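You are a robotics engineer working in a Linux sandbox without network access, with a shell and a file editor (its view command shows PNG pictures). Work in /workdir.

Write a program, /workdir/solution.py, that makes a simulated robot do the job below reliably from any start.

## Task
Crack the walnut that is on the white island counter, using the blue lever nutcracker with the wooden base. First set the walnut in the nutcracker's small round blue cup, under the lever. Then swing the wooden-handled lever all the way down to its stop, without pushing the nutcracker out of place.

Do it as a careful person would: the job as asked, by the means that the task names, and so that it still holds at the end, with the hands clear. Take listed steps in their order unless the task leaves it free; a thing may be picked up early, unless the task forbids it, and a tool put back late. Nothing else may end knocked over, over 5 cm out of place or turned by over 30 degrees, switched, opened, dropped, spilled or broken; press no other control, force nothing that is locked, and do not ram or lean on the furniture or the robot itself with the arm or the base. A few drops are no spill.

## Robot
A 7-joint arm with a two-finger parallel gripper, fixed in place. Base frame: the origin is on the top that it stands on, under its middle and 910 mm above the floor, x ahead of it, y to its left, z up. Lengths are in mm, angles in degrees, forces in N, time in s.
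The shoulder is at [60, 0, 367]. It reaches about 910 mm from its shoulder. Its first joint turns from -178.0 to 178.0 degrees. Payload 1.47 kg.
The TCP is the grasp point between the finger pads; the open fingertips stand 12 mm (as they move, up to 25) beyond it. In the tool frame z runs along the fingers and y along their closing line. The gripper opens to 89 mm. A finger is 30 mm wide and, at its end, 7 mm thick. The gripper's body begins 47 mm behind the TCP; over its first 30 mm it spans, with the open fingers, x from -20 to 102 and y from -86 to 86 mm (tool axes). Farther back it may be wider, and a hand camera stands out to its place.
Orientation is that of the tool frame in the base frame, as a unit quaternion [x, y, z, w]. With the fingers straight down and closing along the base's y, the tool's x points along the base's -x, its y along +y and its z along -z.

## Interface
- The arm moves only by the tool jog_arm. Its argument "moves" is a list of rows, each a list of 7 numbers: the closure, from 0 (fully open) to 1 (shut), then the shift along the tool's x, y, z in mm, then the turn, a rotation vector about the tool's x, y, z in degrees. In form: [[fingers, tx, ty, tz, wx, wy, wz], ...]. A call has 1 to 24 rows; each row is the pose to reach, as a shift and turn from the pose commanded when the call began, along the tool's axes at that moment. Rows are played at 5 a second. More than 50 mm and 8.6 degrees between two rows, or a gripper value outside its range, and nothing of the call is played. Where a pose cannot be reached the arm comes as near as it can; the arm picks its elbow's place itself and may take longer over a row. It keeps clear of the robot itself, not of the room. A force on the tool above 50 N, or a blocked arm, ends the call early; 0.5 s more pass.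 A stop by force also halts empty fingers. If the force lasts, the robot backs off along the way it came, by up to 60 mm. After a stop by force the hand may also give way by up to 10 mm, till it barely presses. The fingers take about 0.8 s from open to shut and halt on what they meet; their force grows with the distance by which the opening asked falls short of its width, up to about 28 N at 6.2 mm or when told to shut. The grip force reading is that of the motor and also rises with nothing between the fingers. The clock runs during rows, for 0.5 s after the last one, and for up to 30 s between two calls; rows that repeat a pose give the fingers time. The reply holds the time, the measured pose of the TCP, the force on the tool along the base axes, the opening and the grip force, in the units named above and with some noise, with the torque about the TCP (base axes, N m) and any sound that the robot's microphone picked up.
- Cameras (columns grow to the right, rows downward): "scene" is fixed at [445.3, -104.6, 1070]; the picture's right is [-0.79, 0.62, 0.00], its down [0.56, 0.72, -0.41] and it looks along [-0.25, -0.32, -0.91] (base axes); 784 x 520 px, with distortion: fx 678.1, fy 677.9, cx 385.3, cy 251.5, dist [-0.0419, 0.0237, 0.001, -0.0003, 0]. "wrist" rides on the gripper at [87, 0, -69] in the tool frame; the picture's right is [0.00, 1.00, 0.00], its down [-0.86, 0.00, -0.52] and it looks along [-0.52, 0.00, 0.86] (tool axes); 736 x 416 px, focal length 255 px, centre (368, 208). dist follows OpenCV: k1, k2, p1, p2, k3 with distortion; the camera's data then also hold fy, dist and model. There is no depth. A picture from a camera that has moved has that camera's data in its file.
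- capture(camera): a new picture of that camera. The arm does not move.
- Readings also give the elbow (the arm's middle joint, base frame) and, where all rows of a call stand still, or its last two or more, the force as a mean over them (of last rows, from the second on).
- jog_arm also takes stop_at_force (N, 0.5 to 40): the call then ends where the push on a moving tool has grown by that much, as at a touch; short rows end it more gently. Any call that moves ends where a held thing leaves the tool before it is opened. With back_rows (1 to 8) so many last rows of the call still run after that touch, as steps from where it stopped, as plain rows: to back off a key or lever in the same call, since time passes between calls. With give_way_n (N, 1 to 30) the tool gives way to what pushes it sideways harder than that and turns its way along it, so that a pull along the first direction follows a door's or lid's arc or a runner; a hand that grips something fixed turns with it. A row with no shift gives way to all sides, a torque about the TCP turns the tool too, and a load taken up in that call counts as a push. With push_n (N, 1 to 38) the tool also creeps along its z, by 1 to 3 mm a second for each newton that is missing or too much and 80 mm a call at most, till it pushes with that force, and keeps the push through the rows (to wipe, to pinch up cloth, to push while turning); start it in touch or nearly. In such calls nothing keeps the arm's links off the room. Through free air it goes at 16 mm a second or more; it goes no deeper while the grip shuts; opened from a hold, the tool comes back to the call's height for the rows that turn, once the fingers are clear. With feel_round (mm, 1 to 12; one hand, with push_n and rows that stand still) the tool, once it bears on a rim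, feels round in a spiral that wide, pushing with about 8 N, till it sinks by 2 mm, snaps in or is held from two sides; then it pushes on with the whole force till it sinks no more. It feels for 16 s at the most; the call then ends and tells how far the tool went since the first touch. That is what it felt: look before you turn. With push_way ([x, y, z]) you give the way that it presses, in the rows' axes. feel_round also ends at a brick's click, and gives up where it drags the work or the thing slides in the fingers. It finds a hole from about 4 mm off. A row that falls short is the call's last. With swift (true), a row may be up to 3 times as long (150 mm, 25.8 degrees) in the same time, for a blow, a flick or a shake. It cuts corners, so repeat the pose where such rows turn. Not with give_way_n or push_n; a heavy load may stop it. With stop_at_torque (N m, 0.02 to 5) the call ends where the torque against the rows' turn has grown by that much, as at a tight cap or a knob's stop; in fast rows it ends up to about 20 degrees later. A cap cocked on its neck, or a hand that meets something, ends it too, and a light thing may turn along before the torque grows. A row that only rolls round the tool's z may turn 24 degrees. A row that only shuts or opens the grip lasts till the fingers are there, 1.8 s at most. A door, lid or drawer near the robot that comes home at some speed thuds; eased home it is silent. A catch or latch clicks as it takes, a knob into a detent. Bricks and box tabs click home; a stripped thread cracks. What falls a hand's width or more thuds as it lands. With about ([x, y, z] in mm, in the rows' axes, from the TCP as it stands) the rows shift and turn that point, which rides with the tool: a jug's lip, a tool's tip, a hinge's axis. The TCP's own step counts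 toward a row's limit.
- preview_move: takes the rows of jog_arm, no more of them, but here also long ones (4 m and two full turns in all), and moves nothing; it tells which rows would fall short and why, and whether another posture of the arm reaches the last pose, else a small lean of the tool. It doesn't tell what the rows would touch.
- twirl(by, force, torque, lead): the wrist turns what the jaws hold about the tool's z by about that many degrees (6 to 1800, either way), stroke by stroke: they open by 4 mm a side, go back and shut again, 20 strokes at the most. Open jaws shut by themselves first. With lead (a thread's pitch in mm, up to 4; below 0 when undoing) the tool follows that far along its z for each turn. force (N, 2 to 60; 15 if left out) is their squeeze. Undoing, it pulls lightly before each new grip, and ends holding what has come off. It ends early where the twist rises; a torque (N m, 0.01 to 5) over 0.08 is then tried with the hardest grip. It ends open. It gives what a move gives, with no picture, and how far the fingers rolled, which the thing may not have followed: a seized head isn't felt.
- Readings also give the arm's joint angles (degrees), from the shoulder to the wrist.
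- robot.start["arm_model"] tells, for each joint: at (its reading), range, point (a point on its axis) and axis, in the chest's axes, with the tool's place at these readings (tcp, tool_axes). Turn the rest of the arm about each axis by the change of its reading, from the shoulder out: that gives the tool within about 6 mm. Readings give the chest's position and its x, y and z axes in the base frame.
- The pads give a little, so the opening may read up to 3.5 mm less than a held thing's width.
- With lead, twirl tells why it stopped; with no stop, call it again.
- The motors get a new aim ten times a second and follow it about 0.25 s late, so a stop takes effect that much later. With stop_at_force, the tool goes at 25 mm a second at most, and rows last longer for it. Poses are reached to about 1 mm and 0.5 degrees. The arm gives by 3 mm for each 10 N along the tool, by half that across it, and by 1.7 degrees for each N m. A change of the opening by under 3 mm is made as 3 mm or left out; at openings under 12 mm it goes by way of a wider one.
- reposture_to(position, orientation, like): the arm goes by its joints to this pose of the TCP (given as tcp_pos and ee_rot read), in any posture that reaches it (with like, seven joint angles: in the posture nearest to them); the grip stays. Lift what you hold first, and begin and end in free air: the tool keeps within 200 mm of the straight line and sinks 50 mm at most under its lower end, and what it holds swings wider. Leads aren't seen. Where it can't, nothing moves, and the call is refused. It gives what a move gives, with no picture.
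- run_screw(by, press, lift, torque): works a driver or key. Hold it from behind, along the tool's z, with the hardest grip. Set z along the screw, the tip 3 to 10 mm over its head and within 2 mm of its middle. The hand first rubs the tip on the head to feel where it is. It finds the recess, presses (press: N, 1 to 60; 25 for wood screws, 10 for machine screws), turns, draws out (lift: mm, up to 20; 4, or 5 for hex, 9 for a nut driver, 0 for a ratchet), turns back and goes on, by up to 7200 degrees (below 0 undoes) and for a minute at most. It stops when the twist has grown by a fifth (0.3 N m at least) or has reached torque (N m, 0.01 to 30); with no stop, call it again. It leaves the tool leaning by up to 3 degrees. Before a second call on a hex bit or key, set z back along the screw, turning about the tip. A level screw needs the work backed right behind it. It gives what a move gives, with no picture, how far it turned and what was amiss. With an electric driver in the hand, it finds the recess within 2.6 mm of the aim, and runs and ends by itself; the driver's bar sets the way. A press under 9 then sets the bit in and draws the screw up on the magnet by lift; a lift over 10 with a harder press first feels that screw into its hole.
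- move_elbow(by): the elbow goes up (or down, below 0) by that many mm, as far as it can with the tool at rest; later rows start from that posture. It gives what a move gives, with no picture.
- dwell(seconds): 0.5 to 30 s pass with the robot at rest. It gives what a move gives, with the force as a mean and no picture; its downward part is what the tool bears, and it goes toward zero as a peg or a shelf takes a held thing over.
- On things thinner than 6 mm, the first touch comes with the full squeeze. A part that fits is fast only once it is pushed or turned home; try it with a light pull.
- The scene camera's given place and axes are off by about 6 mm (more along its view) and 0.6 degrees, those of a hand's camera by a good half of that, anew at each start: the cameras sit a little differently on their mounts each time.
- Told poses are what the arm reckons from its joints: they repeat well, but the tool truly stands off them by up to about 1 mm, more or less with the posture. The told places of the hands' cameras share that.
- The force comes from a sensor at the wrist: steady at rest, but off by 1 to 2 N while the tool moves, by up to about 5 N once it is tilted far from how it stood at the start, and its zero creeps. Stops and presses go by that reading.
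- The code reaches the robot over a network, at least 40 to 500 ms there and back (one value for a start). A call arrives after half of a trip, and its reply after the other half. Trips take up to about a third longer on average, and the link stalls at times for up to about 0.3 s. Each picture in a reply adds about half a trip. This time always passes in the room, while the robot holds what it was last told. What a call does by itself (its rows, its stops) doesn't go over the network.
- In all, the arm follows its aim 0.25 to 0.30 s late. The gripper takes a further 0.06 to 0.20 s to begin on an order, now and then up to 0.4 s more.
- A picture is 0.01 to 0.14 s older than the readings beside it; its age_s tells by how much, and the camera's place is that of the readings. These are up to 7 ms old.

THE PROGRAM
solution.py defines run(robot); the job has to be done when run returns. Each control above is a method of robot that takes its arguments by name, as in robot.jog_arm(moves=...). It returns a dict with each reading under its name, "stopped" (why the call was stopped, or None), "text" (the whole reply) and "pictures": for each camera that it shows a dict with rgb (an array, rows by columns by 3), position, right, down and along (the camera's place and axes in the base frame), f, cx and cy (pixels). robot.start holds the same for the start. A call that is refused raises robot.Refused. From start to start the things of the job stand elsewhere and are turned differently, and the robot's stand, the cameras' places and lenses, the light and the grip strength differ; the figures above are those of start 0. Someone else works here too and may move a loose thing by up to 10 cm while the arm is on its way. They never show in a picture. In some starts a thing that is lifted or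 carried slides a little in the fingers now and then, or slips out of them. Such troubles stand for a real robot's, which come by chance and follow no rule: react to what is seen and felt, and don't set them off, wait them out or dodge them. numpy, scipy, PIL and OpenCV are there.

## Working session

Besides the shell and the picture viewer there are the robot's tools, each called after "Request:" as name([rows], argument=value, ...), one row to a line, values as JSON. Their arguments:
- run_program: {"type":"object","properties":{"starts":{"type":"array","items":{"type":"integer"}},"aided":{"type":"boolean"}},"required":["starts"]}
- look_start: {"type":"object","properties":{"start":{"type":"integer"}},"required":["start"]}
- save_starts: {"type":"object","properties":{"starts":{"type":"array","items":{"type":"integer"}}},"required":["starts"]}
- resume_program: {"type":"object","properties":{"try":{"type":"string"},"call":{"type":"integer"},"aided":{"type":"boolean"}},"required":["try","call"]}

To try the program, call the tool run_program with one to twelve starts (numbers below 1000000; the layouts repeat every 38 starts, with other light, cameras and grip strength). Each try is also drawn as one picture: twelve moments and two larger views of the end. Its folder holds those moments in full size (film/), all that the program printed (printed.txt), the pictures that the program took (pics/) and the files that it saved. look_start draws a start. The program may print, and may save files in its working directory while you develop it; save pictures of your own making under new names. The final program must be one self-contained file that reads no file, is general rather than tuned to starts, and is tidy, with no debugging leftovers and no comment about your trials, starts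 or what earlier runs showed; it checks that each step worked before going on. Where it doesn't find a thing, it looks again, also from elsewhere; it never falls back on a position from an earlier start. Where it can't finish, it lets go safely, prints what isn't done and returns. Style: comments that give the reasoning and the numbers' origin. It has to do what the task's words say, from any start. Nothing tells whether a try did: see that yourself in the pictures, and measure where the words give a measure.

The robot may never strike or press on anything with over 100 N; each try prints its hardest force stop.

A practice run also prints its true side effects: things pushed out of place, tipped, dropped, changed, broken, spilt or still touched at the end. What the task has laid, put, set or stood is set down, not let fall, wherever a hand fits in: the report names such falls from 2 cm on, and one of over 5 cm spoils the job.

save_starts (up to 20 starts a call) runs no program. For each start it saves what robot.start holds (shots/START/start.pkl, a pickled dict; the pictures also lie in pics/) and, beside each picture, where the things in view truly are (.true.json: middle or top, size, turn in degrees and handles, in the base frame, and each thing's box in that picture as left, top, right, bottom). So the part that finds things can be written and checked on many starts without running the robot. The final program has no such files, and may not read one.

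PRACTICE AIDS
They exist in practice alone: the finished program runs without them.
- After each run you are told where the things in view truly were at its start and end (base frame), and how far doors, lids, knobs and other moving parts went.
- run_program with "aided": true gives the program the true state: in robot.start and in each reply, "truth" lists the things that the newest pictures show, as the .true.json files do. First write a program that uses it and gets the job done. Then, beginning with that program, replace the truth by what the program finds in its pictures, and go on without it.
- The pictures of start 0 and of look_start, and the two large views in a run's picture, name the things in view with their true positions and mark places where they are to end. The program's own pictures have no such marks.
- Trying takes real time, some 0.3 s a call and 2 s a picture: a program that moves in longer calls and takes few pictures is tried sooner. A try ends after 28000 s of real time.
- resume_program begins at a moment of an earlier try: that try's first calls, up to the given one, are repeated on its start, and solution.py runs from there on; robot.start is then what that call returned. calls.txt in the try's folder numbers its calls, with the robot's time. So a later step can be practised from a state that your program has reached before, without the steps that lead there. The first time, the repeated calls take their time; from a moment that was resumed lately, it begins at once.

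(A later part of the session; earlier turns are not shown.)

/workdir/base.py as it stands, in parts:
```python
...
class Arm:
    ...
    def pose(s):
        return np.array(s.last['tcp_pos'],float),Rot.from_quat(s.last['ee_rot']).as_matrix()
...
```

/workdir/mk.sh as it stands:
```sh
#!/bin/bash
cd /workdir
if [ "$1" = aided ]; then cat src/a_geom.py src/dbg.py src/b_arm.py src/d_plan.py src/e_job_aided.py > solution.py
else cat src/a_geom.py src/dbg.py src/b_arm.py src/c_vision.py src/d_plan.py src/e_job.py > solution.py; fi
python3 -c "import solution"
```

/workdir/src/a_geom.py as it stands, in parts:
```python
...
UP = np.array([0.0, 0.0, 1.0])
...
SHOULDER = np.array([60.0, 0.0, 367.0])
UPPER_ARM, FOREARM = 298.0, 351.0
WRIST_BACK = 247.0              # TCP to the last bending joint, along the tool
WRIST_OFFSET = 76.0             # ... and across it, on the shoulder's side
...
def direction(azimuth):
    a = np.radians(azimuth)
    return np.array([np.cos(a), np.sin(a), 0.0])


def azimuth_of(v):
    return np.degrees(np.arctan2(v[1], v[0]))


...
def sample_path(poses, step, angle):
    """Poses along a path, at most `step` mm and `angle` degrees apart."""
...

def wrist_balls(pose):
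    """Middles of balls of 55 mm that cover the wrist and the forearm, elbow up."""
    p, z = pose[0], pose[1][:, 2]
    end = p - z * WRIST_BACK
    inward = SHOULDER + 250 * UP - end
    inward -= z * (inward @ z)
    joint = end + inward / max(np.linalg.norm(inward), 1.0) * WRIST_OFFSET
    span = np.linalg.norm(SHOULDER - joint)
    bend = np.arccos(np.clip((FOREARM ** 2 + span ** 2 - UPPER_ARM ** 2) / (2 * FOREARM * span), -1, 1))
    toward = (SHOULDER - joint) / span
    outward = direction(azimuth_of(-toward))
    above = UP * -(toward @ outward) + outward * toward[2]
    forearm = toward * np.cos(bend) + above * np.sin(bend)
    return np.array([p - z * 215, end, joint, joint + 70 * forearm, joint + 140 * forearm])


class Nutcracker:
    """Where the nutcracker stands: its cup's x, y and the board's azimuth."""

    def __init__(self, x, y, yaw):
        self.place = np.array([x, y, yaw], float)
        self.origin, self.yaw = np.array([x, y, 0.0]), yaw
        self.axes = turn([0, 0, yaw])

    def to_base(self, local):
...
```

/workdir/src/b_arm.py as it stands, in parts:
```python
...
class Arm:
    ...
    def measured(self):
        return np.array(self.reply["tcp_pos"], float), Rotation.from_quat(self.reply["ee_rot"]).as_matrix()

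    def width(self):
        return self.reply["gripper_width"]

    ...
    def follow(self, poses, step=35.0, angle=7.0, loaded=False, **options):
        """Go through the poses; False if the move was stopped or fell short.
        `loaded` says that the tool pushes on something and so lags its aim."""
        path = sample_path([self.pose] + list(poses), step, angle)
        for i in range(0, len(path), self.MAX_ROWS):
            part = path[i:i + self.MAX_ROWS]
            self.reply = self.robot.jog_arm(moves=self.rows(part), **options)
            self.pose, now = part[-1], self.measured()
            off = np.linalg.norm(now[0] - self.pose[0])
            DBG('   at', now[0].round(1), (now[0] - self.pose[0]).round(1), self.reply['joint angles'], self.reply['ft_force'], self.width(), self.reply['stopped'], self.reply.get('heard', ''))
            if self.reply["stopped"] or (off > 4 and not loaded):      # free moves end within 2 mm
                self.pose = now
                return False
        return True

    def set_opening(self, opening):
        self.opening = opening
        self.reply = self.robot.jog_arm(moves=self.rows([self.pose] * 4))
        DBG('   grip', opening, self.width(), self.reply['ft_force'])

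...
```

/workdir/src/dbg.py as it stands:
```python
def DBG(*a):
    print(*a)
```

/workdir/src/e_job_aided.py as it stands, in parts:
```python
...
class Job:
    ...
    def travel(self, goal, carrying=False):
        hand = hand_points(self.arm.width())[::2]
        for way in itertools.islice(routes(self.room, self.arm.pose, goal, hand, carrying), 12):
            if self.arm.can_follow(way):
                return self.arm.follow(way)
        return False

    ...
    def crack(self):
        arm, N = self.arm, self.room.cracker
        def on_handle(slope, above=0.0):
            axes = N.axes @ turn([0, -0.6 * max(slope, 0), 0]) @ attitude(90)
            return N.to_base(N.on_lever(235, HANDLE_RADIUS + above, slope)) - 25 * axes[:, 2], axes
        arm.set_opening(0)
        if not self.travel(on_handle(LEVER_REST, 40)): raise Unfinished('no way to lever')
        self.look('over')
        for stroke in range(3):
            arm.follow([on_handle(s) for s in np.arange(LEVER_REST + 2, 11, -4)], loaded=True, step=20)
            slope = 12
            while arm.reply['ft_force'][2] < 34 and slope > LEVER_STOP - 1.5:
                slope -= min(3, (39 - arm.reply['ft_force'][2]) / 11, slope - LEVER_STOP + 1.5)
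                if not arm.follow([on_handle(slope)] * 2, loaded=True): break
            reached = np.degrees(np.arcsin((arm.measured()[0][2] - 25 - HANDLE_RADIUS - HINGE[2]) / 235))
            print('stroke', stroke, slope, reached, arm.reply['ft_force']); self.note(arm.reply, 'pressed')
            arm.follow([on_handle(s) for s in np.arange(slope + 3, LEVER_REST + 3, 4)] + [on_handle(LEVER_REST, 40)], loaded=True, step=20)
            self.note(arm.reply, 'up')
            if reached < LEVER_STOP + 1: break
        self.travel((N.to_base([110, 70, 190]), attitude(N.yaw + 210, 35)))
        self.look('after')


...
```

View /workdir/runs/012_start4/film.png

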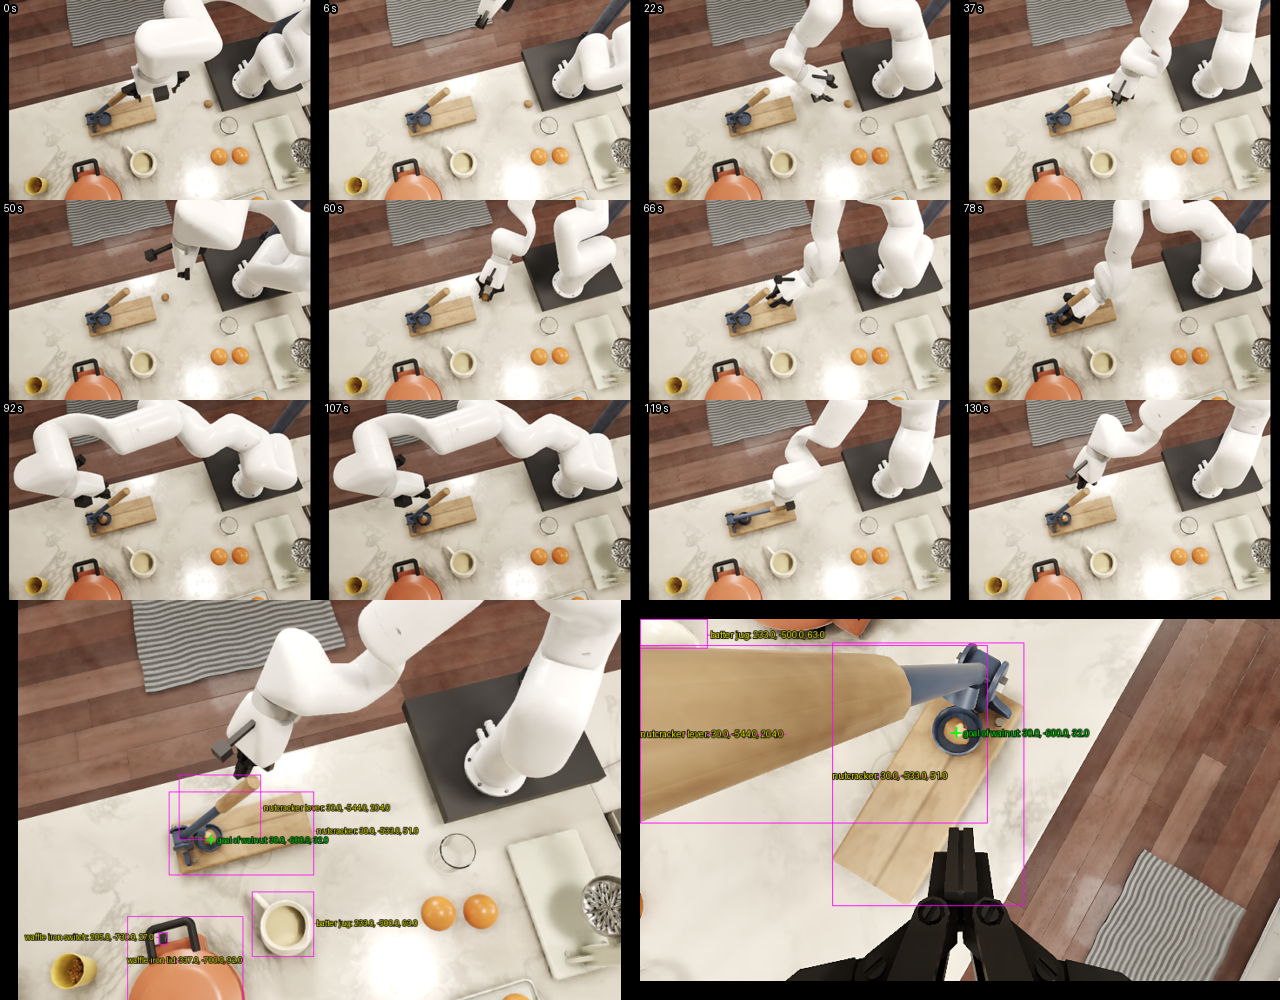

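```bash
cd /workdir; python3 - <<'E'
s=open('src/b_arm.py').read()
s=s.replace("self.reply['joint angles'], self.reply['ft_force'], self.width(), self.reply['stopped'], self.reply.get('heard', ''))","self.reply['joint angles'], 'E', self.reply['elbow'], self.reply['ft_force'], self.width(), (self.reply['stopped'] or '')[:70], self.reply.get('heard', ''))")
s=s.replace('''    def set_opening(self''','''    def cruise(self, poses):
        """A long move through free air.  Left to itself the arm lets its elbow sink
        sideways, where it could meet tall things, so it is raised after each stretch."""
        path = sample_path([self.pose] + list(poses), 35, 7)
        for i in range(0, len(path), 6):
            if not self.follow(path[i:i + 6], step=40, angle=8):
                return False
            sag = elbow_up(self.pose)[1][2] - self.reply["elbow"][2]
            if sag > 40:
                self.reply = self.robot.move_elbow(by=sag)
                DBG('   elbow', round(sag), (self.measured()[0] - self.pose[0]).round(1), self.reply['joint angles'], self.reply['elbow'], self.reply['stopped'], self.reply['clock'])
        return True

    def set_opening(self''')
open('src/b_arm.py','w').write(s)
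s=open('src/a_geom.py').read()
old=s[s.index("def wrist_balls(pose):"):s.index("class Nutcracker:")]
new='''def elbow_up(pose):
    """Where wrist joint and elbow are when the elbow is at its highest."""
    p, z = pose[0], pose[1][:, 2]
    end = p - z * WRIST_BACK
    inward = SHOULDER + 250 * UP - end
    inward -= z * (inward @ z)
    joint = end + inward / max(np.linalg.norm(inward), 1.0) * WRIST_OFFSET
    span = np.linalg.norm(SHOULDER - joint)
    bend = np.arccos(np.clip((FOREARM ** 2 + span ** 2 - UPPER_ARM ** 2) / (2 * FOREARM * span), -1, 1))
    toward = (SHOULDER - joint) / span
    outward = direction(azimuth_of(-toward))
    above = UP * -(toward @ outward) + outward * toward[2]
    return joint, joint + FOREARM * (toward * np.cos(bend) + above * np.sin(bend))


def wrist_balls(pose):
    """Middles of balls of 55 mm that cover the wrist and the forearm's near half."""
    p, z = pose[0], pose[1][:, 2]
    joint, elbow = elbow_up(pose)
    return np.array([p - z * 215, p - z * WRIST_BACK] + [joint + t * (elbow - joint) for t in (0, 0.2, 0.4)])


'''
s=s.replace(old,new); open('src/a_geom.py','w').write(s)
s=open('src/e_job_aided.py').read()
s=s.replace("return self.arm.follow(way)","return self.arm.cruise(way)")
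s=s.replace("if not arm.follow([on_handle(slope)] * 2, loaded=True): break","if not arm.follow([on_handle(slope)] * 2, step=2.5, loaded=True): break")
s=s.replace("LEVER_REST + 2, 11, -4)], loaded=True, step=20)\n            slope = 12","LEVER_REST + 2, 7, -4)], loaded=True, step=20)\n            slope = 8")
open('src/e_job_aided.py','w').write(s)
E
./mk.sh aided
```

```text
(no output)
```

Request:
run_program(starts=[0,17,10], aided=true)

```text
start 0: the program ran to its end; ended at 125 s after 67 calls; force stops 0; side effects: none; picture: runs/013_start0/film.png
truly, at the start (base frame, mm): walnut middle [141.0, -199.0, 15.0], turned -3.0 degrees; nutcracker anvil top [446.0, -403.0, 32.0], turned -135.0 degrees; nutcracker lever middle [406.0, -364.0, 204.0], turned to -0.0 degrees (shut 0.0, open 55.0)
truly, at the end (base frame, mm): nutcracker anvil top [446.0, -403.0, 32.0], turned -135.0 degrees; nutcracker lever middle [406.0, -364.0, 204.0], turned to -0.0 degrees (shut 0.0, open 55.0); nutcracker middle [398.0, -355.0, 51.0], turned -135.0 degrees; batter jug middle [518.0, -188.0, 63.0], turned -105.0 degrees; waffle iron switch middle [661.0, -371.0, 27.0], turned to -0.0 degrees (shut 0.0, open 44.0); waffle iron lid middle [733.0, -257.0, 92.0], turned to -0.0 degrees (shut 0.0, open 102.0)
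truly, parts that move: nutcracker lever turns from 0 (shut) to 55 (open) degrees: -0 at the start, -0 to 55 on the way, -0 at the end; citrus press lever turns from 0 (shut) to 55 (open) degrees: -0 at the start, -0 to -0 on the way, -0 at the end; napkin drawer slides from 0 (shut) to 316 (open) mm: 0 at the start, 0 to 0 on the way, 0 at the end; waffle iron switch turns from 0 (shut) to 44 (open) degrees: -0 at the start, -0 to -0 on the way, -0 at the end; waffle iron lid turns from 0 (shut) to 102 (open) degrees: -0 at the start, -0 to -0 on the way, -0 at the end
11.1] [-89.3, 12.2, 39.1, 148.8, -20.4, 23.3, 103.0] E [93.8, -100.8, 645.0] [-9.9, 9.4, 37.6] 0.0  
stroke 0 -4.690909090909091 -1.999662913771743 [-9.9, 9.4, 37.6]
## pressed 93.0 W [449.0, -404.0, 46.0] -65.0 2 True A [446.0, -403.0, 32.0] -135.0 lever 52.0
   at [ 408.  -367.4  317.7] [-2.1 -0.3  0.6] [-70.0, 40.4, 38.4, 68.1, -18.4, 108.4, 101.5] E [166.0, -196.9, 562.9] [0.5, -0.1, -0.9] 0.0  
## up 97.2 W [449.0, -404.0, 47.0] -65.0 0 True A [446.0, -403.0, 32.0] -135.0 lever -0.0
   at [ 316.6 -274.7  152.1] [-1.4  0.3  0.6] [-90.8, 6.1, 43.3, 143.9, -7.0, 36.5, 93.2] E [95.1, -70.0, 653.9] [-0.1, -0.7, 1.5] 0.0  
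   at [ 315.2 -272.7  140. ] [-0.9  0.4  0.6] [-95.2, 7.9, 47.0, 145.9, -10.6, 32.4, 95.7] E [91.0, -79.1, 651.9] [0.2, -0.1, 1.5] 0.0  
   at [ 313.8 -271.6  127.8] [-0.7 -0.1  0.6] [-94.1, 9.2, 45.0, 148.1, -14.2, 27.3, 98.3] E [91.1, -86.1, 650.0] [-0.1, -0.1, 1.5] 0.0  
   at [ 312.6 -270.7  115. ] [-1.  -0.1  0.1] [-92.2, 11.4, 42.0, 149.1, -18.9, 23.6, 101.6] E [91.2, -97.2, 647.0] [-0.3, 0.5, 1.9] 0.0  
   at [ 312.5 -270.6  103. ] [-1.1 -0.   0.4] [-89.6, 14.1, 38.6, 148.7, -23.5, 22.0, 104.9] E [94.0, -111.0, 641.1] [-0.2, 0.0, 1.7] 0.0  thud
   at [ 312.7 -270.6   98.7] [-1.2  0.3  6.4] [-88.3, 15.1, 37.0, 148.4, -25.2, 21.6, 106.2] E [95.2, -116.0, 639.0] [-5.3, 5.5, 20.4] 0.0  
stroke 1 -6.5 -4.955556258885227 [-5.3, 5.5, 20.4]
## pressed 111.4 W [66625.0, -38016.0, -100895.0] -65.0 0 True A [446.0, -403.0, 32.0] -135.0 lever 55.0
   at [ 408.7 -367.2  316.3] [-1.4 -0.1 -0.8] [-70.5, 41.1, 39.5, 67.7, -18.9, 108.8, 101.8] E [165.9, -199.1, 560.9] [0.2, -0.3, -0.8] 0.0  
## up 115.7 W [66625.0, -38016.0, -100895.0] -65.0 0 True A [446.0, -403.0, 32.0] -135.0 lever -0.0
  route [[410.0, -367.0, 317.0], [276.0, -263.0, 370.0], [319.0, -375.0, 190.0]]
   preview every row is in reach
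   at [ 346.8 -318.1  341.9] [-1.3  0.9  0.4] [-100.3, 7.9, 55.7, 107.1, -6.2, 84.5, 53.7] E [90.1, -76.0, 653.0] [0.3, -0.3, -0.5] 0.0  
   at [ 283.9 -270.7  366.2] [-2.1  0.1  0.3] [-96.1, -29.8, 38.0, 131.6, 17.8, 75.6, -10.0] E [104.1, 106.0, 642.1] [0.3, 0.0, -0.1] 0.0  
   at [ 301.2 -332.3  257.9] [-1.4  0.5  0.4] [-84.4, -15.6, 25.6, 148.5, 39.3, 35.9, -60.7] E [78.8, 35.0, 662.1] [-0.6, -0.2, 0.1] 0.0  
   at [ 317.5 -374.3  189.8] [-1.2  0.4 -0.2] [-78.8, 3.9, 19.5, 143.8, 75.4, 23.2, -113.5] E [90.9, -63.9, 655.9] [-1.2, 0.1, -0.1] 0.0  
## after 124.4 W [66625.0, -38016.0, -100895.0] -65.0 0 True A [446.0, -403.0, 32.0] -135.0 lever -0.0

start 17: the program ran to its end; ended at 118 s after 152 calls; force stops 0; side effects: nutcracker lever was not taken as far as it goes; picture: runs/013_start17/film.png
truly, at the start (base frame, mm): walnut middle [258.0, -125.0, 15.0], turned -164.0 degrees; nutcracker anvil top [445.0, -403.0, 32.0], turned -135.0 degrees; nutcracker lever middle [406.0, -364.0, 204.0], turned to -0.0 degrees (shut 0.0, open 55.0)
truly, at the end (base frame, mm): walnut middle [448.0, -404.0, 47.0], turned -79.0 degrees; nutcracker anvil top [445.0, -403.0, 32.0], turned -135.0 degrees; nutcracker lever middle [406.0, -364.0, 204.0], turned to -0.0 degrees (shut 0.0, open 55.0); nutcracker middle [398.0, -355.0, 51.0], turned -135.0 degrees; batter jug middle [518.0, -188.0, 63.0], turned -105.0 degrees; waffle iron switch middle [661.0, -371.0, 27.0], turned to -0.0 degrees (shut 0.0, open 44.0); small tumbler middle [233.0, 49.0, 45.0], turned -45.0 degrees; orange half middle [343.0, 81.0, 18.0], turned -45.0 degrees; waffle iron lid middle [733.0, -257.0, 92.0], turned to -0.0 degrees (shut 0.0, open 102.0); waffle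 iron middle [733.0, -257.0, 37.0], turned -45.0 degrees
truly, parts that move: nutcracker lever turns from 0 (shut) to 55 (open) degrees: -0 at the start, -0 to -0 on the way, -0 at the end; citrus press lever turns from 0 (shut) to 55 (open) degrees: -0 at the start, -0 to -0 on the way, -0 at the end; waffle iron switch turns from 0 (shut) to 44 (open) degrees: -0 at the start, -0 to -0 on the way, -0 at the end; waffle iron lid turns from 0 (shut) to 102 (open) degrees: -0 at the start, -0 to -0 on the way, -0 at the end
nd 5.0 degre
  route [[322.0, -332.0, 76.0], [244.0, -211.0, 200.0], [284.0, -256.0, 370.0], [409.0, -367.0, 317.0]]
   preview would fall short: row 2, 11, 12, 13 (row 2: the arm would meet the robot's body; short by 34.0 mm and 13.0 deg
  route [[322.0, -332.0, 76.0], [244.0, -211.0, 370.0], [284.0, -256.0, 370.0], [409.0, -367.0, 317.0]]
   preview would fall short: row 2, 10, 11, 12, 13 (row 2: the arm would meet the robot's body; short by 40.0 mm and 9.0 
  route [[322.0, -332.0, 76.0], [183.0, -317.0, 370.0], [409.0, -367.0, 317.0]]
   preview would fall short: row 9, 10 (row 9: joint 6 at its end (1 is at the shoulder); short by 35.0 mm and 11.0 degre
  route [[322.0, -332.0, 76.0], [244.0, -211.0, 110.0], [284.0, -256.0, 370.0], [409.0, -367.0, 317.0]]
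   preview would fall short: row 3, 4, 5, 6, 7, 8, 9, 10, 11, 12, 13, 14 (row 3: the arm would meet the robot's body; sho
  route [[322.0, -332.0, 76.0], [183.0, -317.0, 200.0], [183.0, -317.0, 370.0], [409.0, -367.0, 317.0]]
   preview would fall short: row 2 (row 2: the arm would meet the robot's body; short by 11.0 mm and 4.0 degrees; another
  route [[322.0, -332.0, 76.0], [183.0, -317.0, 200.0], [284.0, -256.0, 370.0], [409.0, -367.0, 317.0]]
   preview would fall short: row 2 (row 2: the arm would meet the robot's body; short by 11.0 mm and 4.0 degrees; another
  route [[322.0, -332.0, 76.0], [284.0, -256.0, 110.0], [183.0, -317.0, 370.0], [409.0, -367.0, 317.0]]
   preview would fall short: row 12, 13 (row 12: joint 6 at its end (1 is at the shoulder); short by 35.0 mm and 11.0 deg
  route [[322.0, -332.0, 76.0], [358.0, -164.0, 200.0], [284.0, -256.0, 370.0], [409.0, -367.0, 317.0]]
   preview would fall short: row 11, 12, 13 (row 11: joint 6 at its end (1 is at the shoulder); short by 4.0 mm and 2.0 d
  route [[322.0, -332.0, 76.0], [358.0, -164.0, 200.0], [358.0, -164.0, 370.0], [409.0, -367.0, 317.0]]
   preview would fall short: row 11, 12, 13 (row 11: joint 5, 6 at its end (1 is at the shoulder); short by 13.0 mm and 6
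  route [[322.0, -332.0, 76.0], [161.0, -261.0, 200.0], [183.0, -317.0, 370.0], [409.0, -367.0, 317.0]]
   preview would fall short: row 2, 10, 11, 12 (row 2: the arm would meet the robot's body; short by 40.0 mm and 13.0 deg
  route [[322.0, -332.0, 76.0], [244.0, -211.0, 200.0], [183.0, -317.0, 370.0], [409.0, -367.0, 317.0]]
   preview would fall short: row 2, 11, 12 (row 2: the arm would meet the robot's body; short by 34.0 mm and 13.0 degrees
not done no way to lever

start 10: the program ran to its end; ended at 38 s after 21 calls; force stops 0; side effects: nutcracker lever was not taken as far as it goes; picture: runs/013_start10/film.png
truly, at the start (base frame, mm): walnut middle [175.0, -4.0, 15.0], turned -100.0 degrees; nutcracker anvil top [446.0, -403.0, 32.0], turned -135.0 degrees; nutcracker lever middle [406.0, -364.0, 204.0], turned to -0.0 degrees (shut 0.0, open 55.0); batter jug middle [518.0, -188.0, 63.0], turned -105.0 degrees; nutcracker middle [398.0, -355.0, 51.0], turned -135.0 degrees
truly, at the end (base frame, mm): walnut middle [139.0, 89.0, 15.0], turned -111.0 degrees; nutcracker anvil top [446.0, -403.0, 32.0], turned -135.0 degrees; nutcracker lever middle [406.0, -364.0, 204.0], turned to -0.0 degrees (shut 0.0, open 55.0); small tumbler middle [233.0, 50.0, 45.0], turned -45.0 degrees; orange half middle [343.0, 81.0, 18.0], turned -45.0 degrees; orange half middle [297.0, 156.0, 18.0], turned -45.0 degrees; batter jug middle [518.0, -188.0, 63.0], turned -105.0 degrees; nutcracker middle [398.0, -355.0, 51.0], turned -135.0 degrees; napkin drawer middle [401.0, -320.0, -145.0], slid to 0.0 (shut 0.0, open 316.0); citrus press middle [198.0, 297.0, 116.0], turned -45.0 degrees; orange half middle [492.0, 243.0, 28.0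], turned -45.0 degrees; fruit tray middle [467.0, 269.0, 9.0], turned -45.0 degrees
truly, parts that move: nutcracker lever turns from 0 (shut) to 55 (open) degrees: -0 at the start, -0 to -0 on the way, -0 at the end; citrus press lever turns from 0 (shut) to 55 (open) degrees: -0 at the start, -0 to -0 on the way, -0 at the end; napkin drawer slides from 0 (shut) to 316 (open) mm: 0 at the start, 0 to 0 on the way, 0 at the end
35.9] [-0.2, -0.4, 0.7] 88.9  
## survey0 6.7 W [175.0, -4.0, 15.0] -100.0 0 True A [446.0, -403.0, 32.0] -135.0 lever -0.0
## scene 6.7 W [175.0, -4.0, 15.0] -100.0 0 True A [446.0, -403.0, 32.0] -135.0 lever -0.0
   at [422.9 -72.3 368.9] [-0.  -0.2 -1.1] [-17.4, -32.9, 5.5, 144.3, 3.7, 53.5, -3.1] E [-48.1, 39.0, 642.1] [-0.2, 0.0, 0.6] 88.9  
## survey1 11.7 W [175.0, -4.0, 15.0] -100.0 0 True A [446.0, -403.0, 32.0] -135.0 lever -0.0
   at [ 266.8 -216.9  369.3] [-0.7 -0.2 -0.7] [-36.1, -35.8, -8.3, 141.4, -4.8, 74.2, 4.9] E [-49.1, 69.8, 635.0] [-0.6, -0.4, 0.2] 88.9  
## survey2 14.8 W [175.0, -4.0, 15.0] -100.0 0 True A [446.0, -403.0, 32.0] -135.0 lever -0.0
   grip 52.0 51.8 [-0.4, -0.3, 0.2]
grasps [(np.float64(0.6), np.float64(5.3), 115, 65), (np.float64(0.6), np.float64(3.5), 130, 55), (np.float64(0.6), np.float64(3.6), 135, 55), (np.float64(0.2), np.float64(3.0), 125, 55), (np.float64(-0.1), np.float64(3.5), 115, 60), (np.float64(-0.1), np.float64(3.6), 120, 60)]
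   preview every row is in reach
  route [[268.0, -217.0, 370.0], [273.0, -182.0, 110.0], [227.0, -143.0, 55.0], [218.0, -96.0, 70.0]]
   preview every row is in reach
   at [ 270.9 -191.3  174.2] [-0.5 -0.6 -0.8] [-33.6, -19.7, -9.8, 165.2, -6.2, 34.3, 4.3] E [12.8, 19.9, 660.1] [-0.3, -0.3, 0.0] 51.8  
   at [ 226.1 -142.6   55. ] [-0.7 -1.4 -0.6] [-48.5, 7.7, 7.0, 175.0, 1.2, -0.3, -8.6] E [125.1, -64.1, 649.9] [-0.7, -0.1, 0.4] 51.8  
   at [ 224.1 -131.4   58.8] [-0.5 -1.5 -0.4] [-68.5, 9.5, 23.8, 165.3, 6.0, 23.2, -53.4] E [115.0, -81.0, 648.0] [-0.1, 0.0, 0.0] 51.8  
   at [ 221.8 -119.5   63. ] [-0.6 -0.8  0.1] [-75.6, 17.9, 26.7, 154.7, 2.6, 41.6, -90.5] E [115.8, -125.0, 631.0] [-0.5, -0.1, 0.1] 51.8  
   at [ 220.2 -108.9   66. ] [ 0.  -1.5 -0.5] [-83.1, 31.2, 31.1, 143.1, -3.9, 58.0, -123.0] E [109.9, -184.9, 593.9] [-0.7, -0.3, 0.0] 51.8  
   at [217.6 -97.6  69.7] [-0.4 -1.4 -0.5] [-88.8, 46.2, 34.5, 132.2, -8.8, 73.4, -154.8] E [95.2, -241.0, 538.9] [-0.4, -0.2, 0.1] 51.8  
## look100 33.4 W [175.0, -4.0, 15.0] -100.0 0 True A [446.0, -403.0, 32.0] -135.0 lever -0.0
   at [194.3 -47.6  44.1] [-0.7 -0.7 -0.7] [-87.8, 48.5, 32.2, 140.1, -11.0, 63.5, -153.4] E [98.0, -248.1, 527.8] [-0.7, -0.2, 0.2] 51.8  
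## look40 35.8 W [139.0, 89.0, 15.0] -111.0 0 True A [446.0, -403.0, 32.0] -135.0 lever -0.0
MOVED late
   at [217.7 -97.   69.6] [-0.3 -0.8 -0.6] [-88.3, 46.3, 34.2, 132.0, -8.7, 73.5, -154.8] E [97.0, -240.9, 538.1] [-0.9, 0.1, 0.4] 51.8  
grasps []
not done no grasp
```

```bash
cd /workdir; cut -c1-200 runs/013_start0/printed.txt | sed 's/np.float64//g' | sed -n 10,52p; echo; cut -c1-200 runs/013_start17/printed.txt | sed 's/np.float64//g' | sed -n 10,60p; grep '^at' runs/007_start0/printed.txt | head -18 | cut -c1-160
```

```text
   grip 52.0 52.0 [0.1, 0.0, -0.1]
grasps [((18.8), (21.7), 25, 55), ((18.8), (23.0), 30, 55), ((18.7), (23.0), 35, 55), ((18.6), (23.0), 40, 55), (np.floa
   preview every row is in reach
  route [[268.0, -217.0, 370.0], [59.0, -237.0, 87.0]]
   preview every row is in reach
   at [ 170.1 -226.1  238.2] [-1.1  0.1 -1.2] [-40.4, -44.5, -45.9, 164.0, -6.1, 55.5, -58.7] E [-101.2, 86.9, 602.0] [-0.4, -0.1, -0.3] 52.0  
   elbow 41 [-0.7  0.3 -0.7] [-70.9, -33.3, -12.7, 163.3, 20.6, 58.4, -80.3] [10.0, 108.1, 639.8] None 22.8
   at [  74.5 -236.8  107.9] [-0.4 -1.1 -0.9] [-75.1, 23.1, -36.7, 144.5, 45.8, 72.0, -171.7] E [69.2, -156.1, 619.9] [-1.7, -0.5, -0.2] 52.0  
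   at [  58.7 -237.6   86.7] [-0.2 -0.3 -0.3] [-104.8, 27.2, -11.5, 139.8, 38.0, 68.7, -174.9] E [4.0, -171.1, 604.0] [-1.6, -0.3, -0.7] 52.0  
## look100 26.3 W [141.0, -199.0, 15.0] -3.0 0 True A [446.0, -403.0, 32.0] -135.0 lever -0.0
   at [ 101.9 -217.2   51.8] [-1.5 -0.7 -0.8] [-113.6, 30.8, 2.9, 145.0, 41.1, 57.0, -175.1] E [-16.0, -180.1, 592.1] [-1.7, -0.3, -0.5] 52.0  
## look40 29.2 W [141.0, -199.0, 15.0] -3.0 0 True A [446.0, -403.0, 32.0] -135.0 lever -0.0
   at [ 132.  -203.1   28.1] [-1.1 -0.4 -1.5] [-119.7, 35.8, 12.7, 147.3, 42.8, 48.0, -175.2] E [-35.0, -191.0, 575.0] [-1.5, -0.2, -0.6] 52.0  
   grip 15 34.5 [-1.7, -0.2, -0.8]
## grip 34.5 W [141.0, -199.0, 15.0] -3.0 1 True A [446.0, -403.0, 32.0] -135.0 lever -0.0
   at [  97.9 -218.6   59.6] [-1.8 -0.4 -0.8] [-121.0, 29.5, 8.9, 145.5, 36.8, 56.2, -171.8] E [-31.1, -167.0, 596.2] [-1.9, -0.6, -0.7] 34.5  
## lifted 36.9 W [107.0, -214.0, 46.0] -3.0 1 True A [446.0, -403.0, 32.0] -135.0 lever -0.0
  route [[100.0, -218.0, 60.0], [323.0, -332.0, 74.0]]
   preview every row is in reach
   at [ 194.7 -267.6   66.2] [-0.9 -0.8 -0.1] [-118.1, 26.0, 22.8, 153.8, 81.2, 43.8, -172.1] E [-3.0, -160.9, 609.1] [-1.6, -0.2, -0.5] 34.5  
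   at [ 290.2 -314.7   71.2] [-1.3  0.6 -0.9] [-88.3, 30.1, 10.6, 153.2, 128.7, 60.6, -175.7] E [75.0, -190.9, 594.9] [-1.7, -0.8, -0.8] 34.5  
   at [ 323.3 -331.6   73.5] [-0.2 -0.1 -0.6] [-86.7, 34.2, 14.3, 151.3, 140.1, 65.9, -174.9] E [85.1, -205.8, 581.1] [-1.6, -1.0, -1.0] 34.5  
## gate130 46.3 W [335.0, -337.0, 63.0] -67.0 18 True A [446.0, -403.0, 32.0] -135.0 lever -0.0
   at [ 382.6 -365.6   73. ] [-0.9  2.  -1.1] [-80.1, 37.4, 17.1, 141.3, 147.6, 59.9, -173.0] E [112.9, -212.1, 568.9] [-1.9, -1.0, -0.6] 34.5  
## gate60 49.4 W [394.0, -371.0, 62.0] -67.0 18 True A [446.0, -403.0, 32.0] -135.0 lever -0.0
   at [ 433.9 -396.6   73. ] [-1.   1.9 -1.1] [-71.1, 40.4, 14.7, 131.1, 152.2, 55.0, -169.4] E [145.9, -212.0, 557.0] [-1.6, -0.7, -0.7] 34.5  
   at [ 434.9 -397.8   62. ] [-0.   0.7  5.9] [-67.3, 42.1, 11.1, 130.2, 152.6, 57.2, -168.3] E [160.0, -212.9, 549.8] [-1.3, -1.0, -0.4] 34.5 stopped in row 8: the force on the tool changed by as muc
## down 56.7 W [447.0, -403.0, 51.0] -67.0 18 True A [446.0, -403.0, 32.0] -135.0 lever -0.0
touch 49.89498119798952
   at [ 433.7 -397.1   63. ] [-1.2  0.7 -0.5] [-67.4, 41.7, 11.1, 130.5, 152.6, 57.2, -168.2] E [159.1, -212.0, 551.0] [-1.5, -0.9, -0.5] 34.5  
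   grip 43.5 43.2 [0.2, 0.9, 0.5]
## open 60.6 W [448.0, -404.0, 47.0] -65.0 0 True A [446.0, -403.0, 32.0] -135.0 lever -0.0
   at [ 433.9 -398.    71.9] [-1.  -0.2  0.4] [-67.3, 40.1, 11.2, 131.2, 152.6, 56.4, -167.5] E [157.2, -207.0, 557.9] [-1.4, -0.9, -0.6] 43.6  
   at [ 374.2 -361.8   76.4] [-0.7  0.6  0.3] [-71.7, 34.9, 9.0, 143.6, 147.8, 63.6, -168.4] E [134.2, -197.0, 578.2] [-1.7, -0.6, -0.6] 43.6  
## placed 64.4 W [448.0, -404.0, 47.0] -65.0 0 True A [446.0, -403.0, 32.0] -135.0 lever -0.0
   at [ 322.3 -330.8   75.9] [-1.2  0.7 -0.2] [-74.7, 32.5, 4.6, 152.6, 142.3, 70.4, -170.3] E [117.1, -192.9, 586.2] [-1.8, -1.1, -0.6] 43.6  
   grip 0 0.0 [-1.7, -1.0, -0.5]
  route [[323.0, -332.0, 76.0], [284.0, -255.0, 370.0], [410.0, -367.0, 317.0]]
   preview every row is in reach
   at [ 299.1 -285.7  252.6] [-0.9  0.2  0.2] [-71.7, -27.2, 23.4, 162.3, 50.2, 24.2, -43.9] E [51.0, 93.0, 649.9] [-0.3, -0.2, -0.1] 0.0  
   at [ 301.1 -271.2  362.1] [-1.2  0.2 -0.3] [-91.2, -23.6, 36.9, 128.5, 13.7, 75.5, -0.1] E [92.8, 77.9, 652.1] [0.6, -0.2, -0.1] 0.0  
   at [ 355.2 -319.2  339.9] [-1.   0.1  0.1] [-95.3, 10.9, 52.3, 104.4, -7.7, 86.1, 57.3] E [93.0, -89.8, 648.9] [0.5, 0.0, -0.4] 0.0  
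   at [ 408.2 -367.9  317.8] [-1.9 -0.8  0.7] [-69.4, 40.2, 37.4, 67.9, -18.0, 108.4, 101.1] E [167.9, -196.0, 564.0] [0.7, -0.4, -0.1] 0.0  

   grip 52.0 51.8 [0.2, 0.1, 0.0]
grasps [((18.6), (23.0), -130, 55), ((18.5), (23.0), -135, 55), ((18.4), (23.0), -140, 55), ((18.3), (22.8), 55, 55), (n
   preview every row is in reach
  route [[267.0, -217.0, 370.0], [316.0, -56.0, 87.0]]
   preview every row is in reach
   at [ 286.6 -151.8  256.6] [-0.2  0.6 -0.2] [-47.5, -33.1, 28.6, 157.4, -7.1, 58.7, 60.2] E [-2.9, 106.1, 638.0] [-0.1, 0.4, 0.8] 51.8  
   at [307.2 -88.2 142.8] [ 0.8 -0.3 -0.8] [-60.5, 19.2, 63.8, 145.7, -47.4, 73.7, 154.7] E [159.0, -80.0, 635.9] [-0.1, 0.5, 1.7] 51.8  
   at [316.9 -56.4  86.7] [ 0.7 -0.8 -0.3] [-3.8, 30.5, 15.3, 134.0, -39.1, 72.6, 175.1] E [253.0, 1.0, 594.0] [-0.3, 0.3, 2.2] 51.8  
## look100 19.3 W [258.0, -125.0, 15.0] -164.0 0 True A [445.0, -403.0, 32.0] -135.0 lever -0.0
   at [284.7 -93.5  52.2] [ 0.1 -0.3 -0.4] [2.5, 32.7, 3.0, 139.9, -42.5, 61.4, 175.3] E [261.9, 11.8, 585.1] [-0.2, 0.7, 2.1] 51.8  
## look40 21.0 W [258.0, -125.0, 15.0] -164.0 0 True A [445.0, -403.0, 32.0] -135.0 lever -0.0
   at [ 263.1 -119.1   29.3] [-0.5 -0.8 -0.3] [8.2, 36.1, -6.5, 142.7, -44.3, 53.1, 175.4] E [273.0, 25.1, 573.1] [-0.5, 0.5, 2.1] 51.8  
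   grip 15 34.6 [-0.7, 0.6, 2.7]
## grip 25.4 W [258.0, -125.0, 15.0] -164.0 0 True A [445.0, -403.0, 32.0] -135.0 lever -0.0
   at [286.7 -90.   59.9] [-0.6  0.1 -0.5] [10.1, 31.1, -3.2, 140.5, -38.2, 60.2, 172.1] E [254.0, 31.0, 590.7] [-0.8, 0.2, 2.0] 34.6  
## lifted 27.1 W [282.0, -96.0, 45.0] -164.0 0 True A [445.0, -403.0, 32.0] -135.0 lever -0.0
  route [[287.0, -90.0, 60.0], [322.0, -332.0, 74.0]]
   preview would fall short: row 7 (row 7: the arm would meet the robot's body; short by 35.0 mm and 15.0 degrees; anothe
  route [[287.0, -90.0, 60.0], [318.0, -222.0, 55.0], [322.0, -332.0, 74.0]]
   preview every row is in reach
   at [ 298.9 -143.    58.2] [-0.5 -0.2 -0.1] [-7.5, 18.6, -7.4, 151.6, -50.5, 36.5, 127.6] E [201.2, -25.1, 628.0] [-0.2, 0.6, 1.1] 34.6  
   at [ 311.6 -195.7   56.6] [ 0.  -0.2  0.5] [-33.2, 16.2, -5.4, 154.3, -44.3, 13.6, 63.6] E [168.1, -76.2, 634.1] [0.1, 0.3, 0.1] 34.6  
   at [ 319.1 -255.2   60.3] [-0.  -0.5 -0.4] [-41.1, 25.0, -14.9, 159.9, -32.5, -27.0, 20.3] E [179.0, -122.0, 611.0] [0.1, 0.6, -0.5] 34.6  
   at [ 322.  -320.4   72.3] [-0.   0.1  0.1] [-55.0, 62.9, -12.4, 146.9, -31.3, -91.9, 8.7] E [214.0, -239.1, 455.1] [-0.3, 0.9, -1.3] 33.5  
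   elbow 144 [0.2 0.  0. ] [-55.0, 62.9, -12.4, 146.9, -31.3, -91.8, 8.8] [214.0, -239.1, 455.1] None 36.3
   at [ 322.  -323.6   72. ] [-0.5  7.9 -2.1] [-55.9, 64.2, -12.2, 145.4, -32.1, -93.2, 8.9] E [211.0, -243.1, 448.1] [-0.3, 0.8, -1.1] 33.5  
## lost 37.2 W [330.0, -326.0, 59.0] -61.0 30 True A [445.0, -403.0, 32.0] -135.0 lever -0.0
   at [ 321.5 -322.3   92. ] [-0.5  1.3  0. ] [-58.8, 59.2, -10.3, 149.2, -33.4, -90.9, 6.5] E [196.1, -243.0, 473.1] [-0.2, 0.5, -1.3] 33.5  
   grip 52.0 52.6 [-0.1, 0.5, -1.3]
  route [[322.0, -324.0, 92.0], [249.0, -233.0, 370.0]]
   preview every row is in reach
   at [ 278.7 -267.7  259.7] [0.6 1.6 0.9] [-70.0, -9.9, 3.5, 140.7, -150.4, -31.1, 139.6] E [62.9, -0.0, 665.0] [0.1, 0.3, -0.8] 52.6  
   at [ 249.  -231.2  369.7] [ 0.2  2.  -0.3] [-94.5, -7.3, 39.9, 115.9, -175.3, -69.3, 174.9] E [93.0, -4.8, 663.0] [-0.4, -0.1, 0.1] 52.6  
## again 44.3 W [322.0, -322.0, 41.0] -59.0 0 True A [445.0, -403.0, 32.0] -135.0 lever -0.0
   grip 52.0 52.6 [-0.1, 0.0, 0.3]
grasps [((20.0), (20.3), -45, 55), ((19.9), (26.4), -40, 55), ((19.8), (26.4), -35, 55), ((19.8), (26.4), -60, 55), (np.
   preview would fall short: row 5, 6, 7 (row 5: the arm would meet the robot's body; short by 3.0 mm and 1.0 degrees; an
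   preview every row is in reach
  route [[249.0, -233.0, 370.0], [267.0, -270.0, 200.0], [253.0, -264.0, 113.0]]
   preview would fall short: row 6 (row 6: joint 1, 5 at its end (1 is at the shoulder); short by 5.0 mm and 3.0 degrees;
  route [[249.0, -233.0, 370.0], [267.0, -270.0, 110.0], [253.0, -264.0, 113.0]]
   preview would fall short: row 8 (row 8: joint 1, 6 at its end (1 is at the shoulder); short by 5.0 mm and 16.0 degrees
  route [[249.0, -233.0, 370.0], [267.0, -270.0, 200.0], [267.0, -270.0, 110.0], [253.0, -264.0, 113.0]]
   preview would fall short: row 8 (row 8: joint 1, 6 at its end (1 is at the shoulder); short by 5.0 mm and 16.0 degrees
  route [[249.0, -233.0, 370.0], [230.0, -222.0, 370.0], [267.0, -270.0, 200.0], [253.0, -264.0, 113.0]]
   preview would fall short: row 8 (row 8: joint 1, 5 at its end (1 is at the shoulder); short by 5.0 mm and 3.0 degrees;
  route [[249.0, -233.0, 370.0], [230.0, -222.0, 200.0], [267.0, -270.0, 110.0], [253.0, -264.0, 113.0]]
   preview would fall short: row 8 (row 8: joint 1, 6 at its end (1 is at the shoulder); short by 5.0 mm and 16.0 degrees
  route [[249.0, -233.0, 370.0], [267.0, -270.0, 370.0], [267.0, -270.0, 200.0], [253.0, -264.0, 113.0]]
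   preview would fall short: row 7 (row 7: joint 1, 5 at its end (1 is at the shoulder); short by 5.0 mm and 3.0 degrees;
  route [[249.0, -233.0, 370.0], [230.0, -222.0, 370.0], [267.0, -270.0, 110.0], [253.0, -264.0, 113.0]]
at [ 166.  -261.5  228.9] err [-0.5  0.  -0. ] [-0.15 -0.06 -0.29] [-66.5, -20.8, -1.5, 153.4, -0.6, 57.3, 0.6] [-0.3, 0.2, -0.1] 88.8 4.2 []
at [ 146.9 -214.4   78.5] err [-0.2 -0.4  0.4] [-0.01  0.11 -0.03] [-64.9, 2.0, -2.9, 167.7, 0.0, 20.4, 0.0] [-0.1, 0.1, -0.2] 58.0 6.6 []
at [ 143.6 -206.8   29. ] err [-0.2 -0.8  0.1] [-0.01  0.11 -0.03] [-66.0, 17.0, -0.9, 166.7, 3.3, 6.3, -2.3] [0.4, 0.3, 0.1] 58.0 8.9 []
at [ 143.4 -206.7   29.2] err [-0.4 -0.7  0.3] [-0.18  0.07  0.04] [-66.0, 16.9, -0.9, 166.8, 3.3, 6.2, -2.3] [0.4, 0.2, -0.2] 37.2 11.9 []
at [ 144.  -206.3   73.9] err [ 0.2 -0.3 -0. ] [-0.18  0.07  0.04] [-63.6, 2.2, -4.1, 169.4, 0.3, 18.3, -0.1] [0.2, -0.2, -0.7] 37.2 14.1 []
at [ 250.3 -295.    73.7] err [ 0.6 -0.  -0.2] [-0.02  0.1   0.03] [-60.9, 17.4, 2.9, 144.3, 1.5, 28.1, 8.4] [0.1, 0.0, -0.5] 37.2 16.5 []
at [ 322.5 -334.7   73. ] err [-0.3 -1.4  0.3] [-0.06 -0.17 -0.2 ] [-115.7, 73.0, 29.7, 150.0, -40.4, -62.9, -38.7] [-1.5, -0.6, -0.7] 37.2 19.8 []
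at [ 383.7 -368.6   72.6] err [ 0.3 -0.3 -0.1] [ 0.07 -0.11 -0.15] [-108.1, 74.7, 37.0, 141.3, -30.3, -59.6, -37.5] [-1.6, -1.3, -0.7] 37.2 22.8 []
at [ 435.2 -398.7   72.8] err [-0.1 -0.4  0.1] [ 0.07 -0.11 -0.15] [-101.9, 76.3, 41.3, 132.3, -23.8, -55.3, -36.8] [-1.8, -0.9, -0.6] 37.2 26.7 []
at [ 435.3 -399.2   65.4] err [-0.2 -0.2  0.1] [-0.03  0.03 -0.15] [-101.4, 77.4, 40.6, 131.2, -24.6, -55.5, -36.7] [-1.3, -1.0, -0.6] 37.2 32.0 []
at [ 436.2 -398.3   65.4] err [0.7 0.7 0.1] [ 0.05 -0.13  0.07] [-101.5, 77.5, 40.7, 131.2, -24.8, -55.4, -36.6] [0.5, 1.0, -0.3] 44.5 34.2 []
at [ 435.2 -399.1   73.8] err [-0.3 -0.1  0.5] [-0.03  0.03 -0.15] [-101.7, 75.9, 41.1, 132.3, -23.9, -55.5, -36.4] [-1.8, -0.8, -0.7] 44.5 36.1 []
at [ 366.4 -358.5   83.6] err [0.2 0.5 0.3] [-0.03  0.03 -0.15] [-110.6, 72.1, 36.2, 145.6, -31.8, -60.6, -37.4] [-1.8, -1.0, -0.5] 44.5 39.0 []
at [ 257.8 -384.2  114.2] err [0.1 1.4 0.9] [-0.12  0.07 -0.21] [-133.2, 61.3, 31.7, 149.3, -56.5, -46.9, -25.2] [-1.4, -0.5, -0.4] 44.5 41.2 []
at [ 220.3 -317.7  201. ] err [0.6 0.4 1. ] [-0.09  0.21 -0.23] [-42.3, -10.1, -21.3, 150.2, -6.2, 39.4, 76.7] [0.5, -0.3, 0.0] 0.0 47.7 []
at [ 220.7 -317.1  380.3] err [1.  1.  0.3] [-0.24  0.27 -0.08] [-42.8, -25.1, -16.9, 131.3, -7.7, 73.0, 79.1] [0.3, 0.4, -0.1] 0.0 49.8 []
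at [ 410.2 -366.   316. ] err [1.1 0.1 0.2] [-0.28  0.02 -0.04] [-38.2, 35.8, -12.0, 68.7, 4.7, 106.0, 85.4] [0.5, -0.6, -0.5] 0.0 51.9 []
at [ 392.7 -348.8  297.1] err [-0.2  1.1  0.6] [-0.14 -0.04 -0.08] [-36.9, 30.3, -12.3, 80.5, 4.0, 99.7, 85.5] [0.2, 0.0, -0.7] 0.0 54.0 []
```

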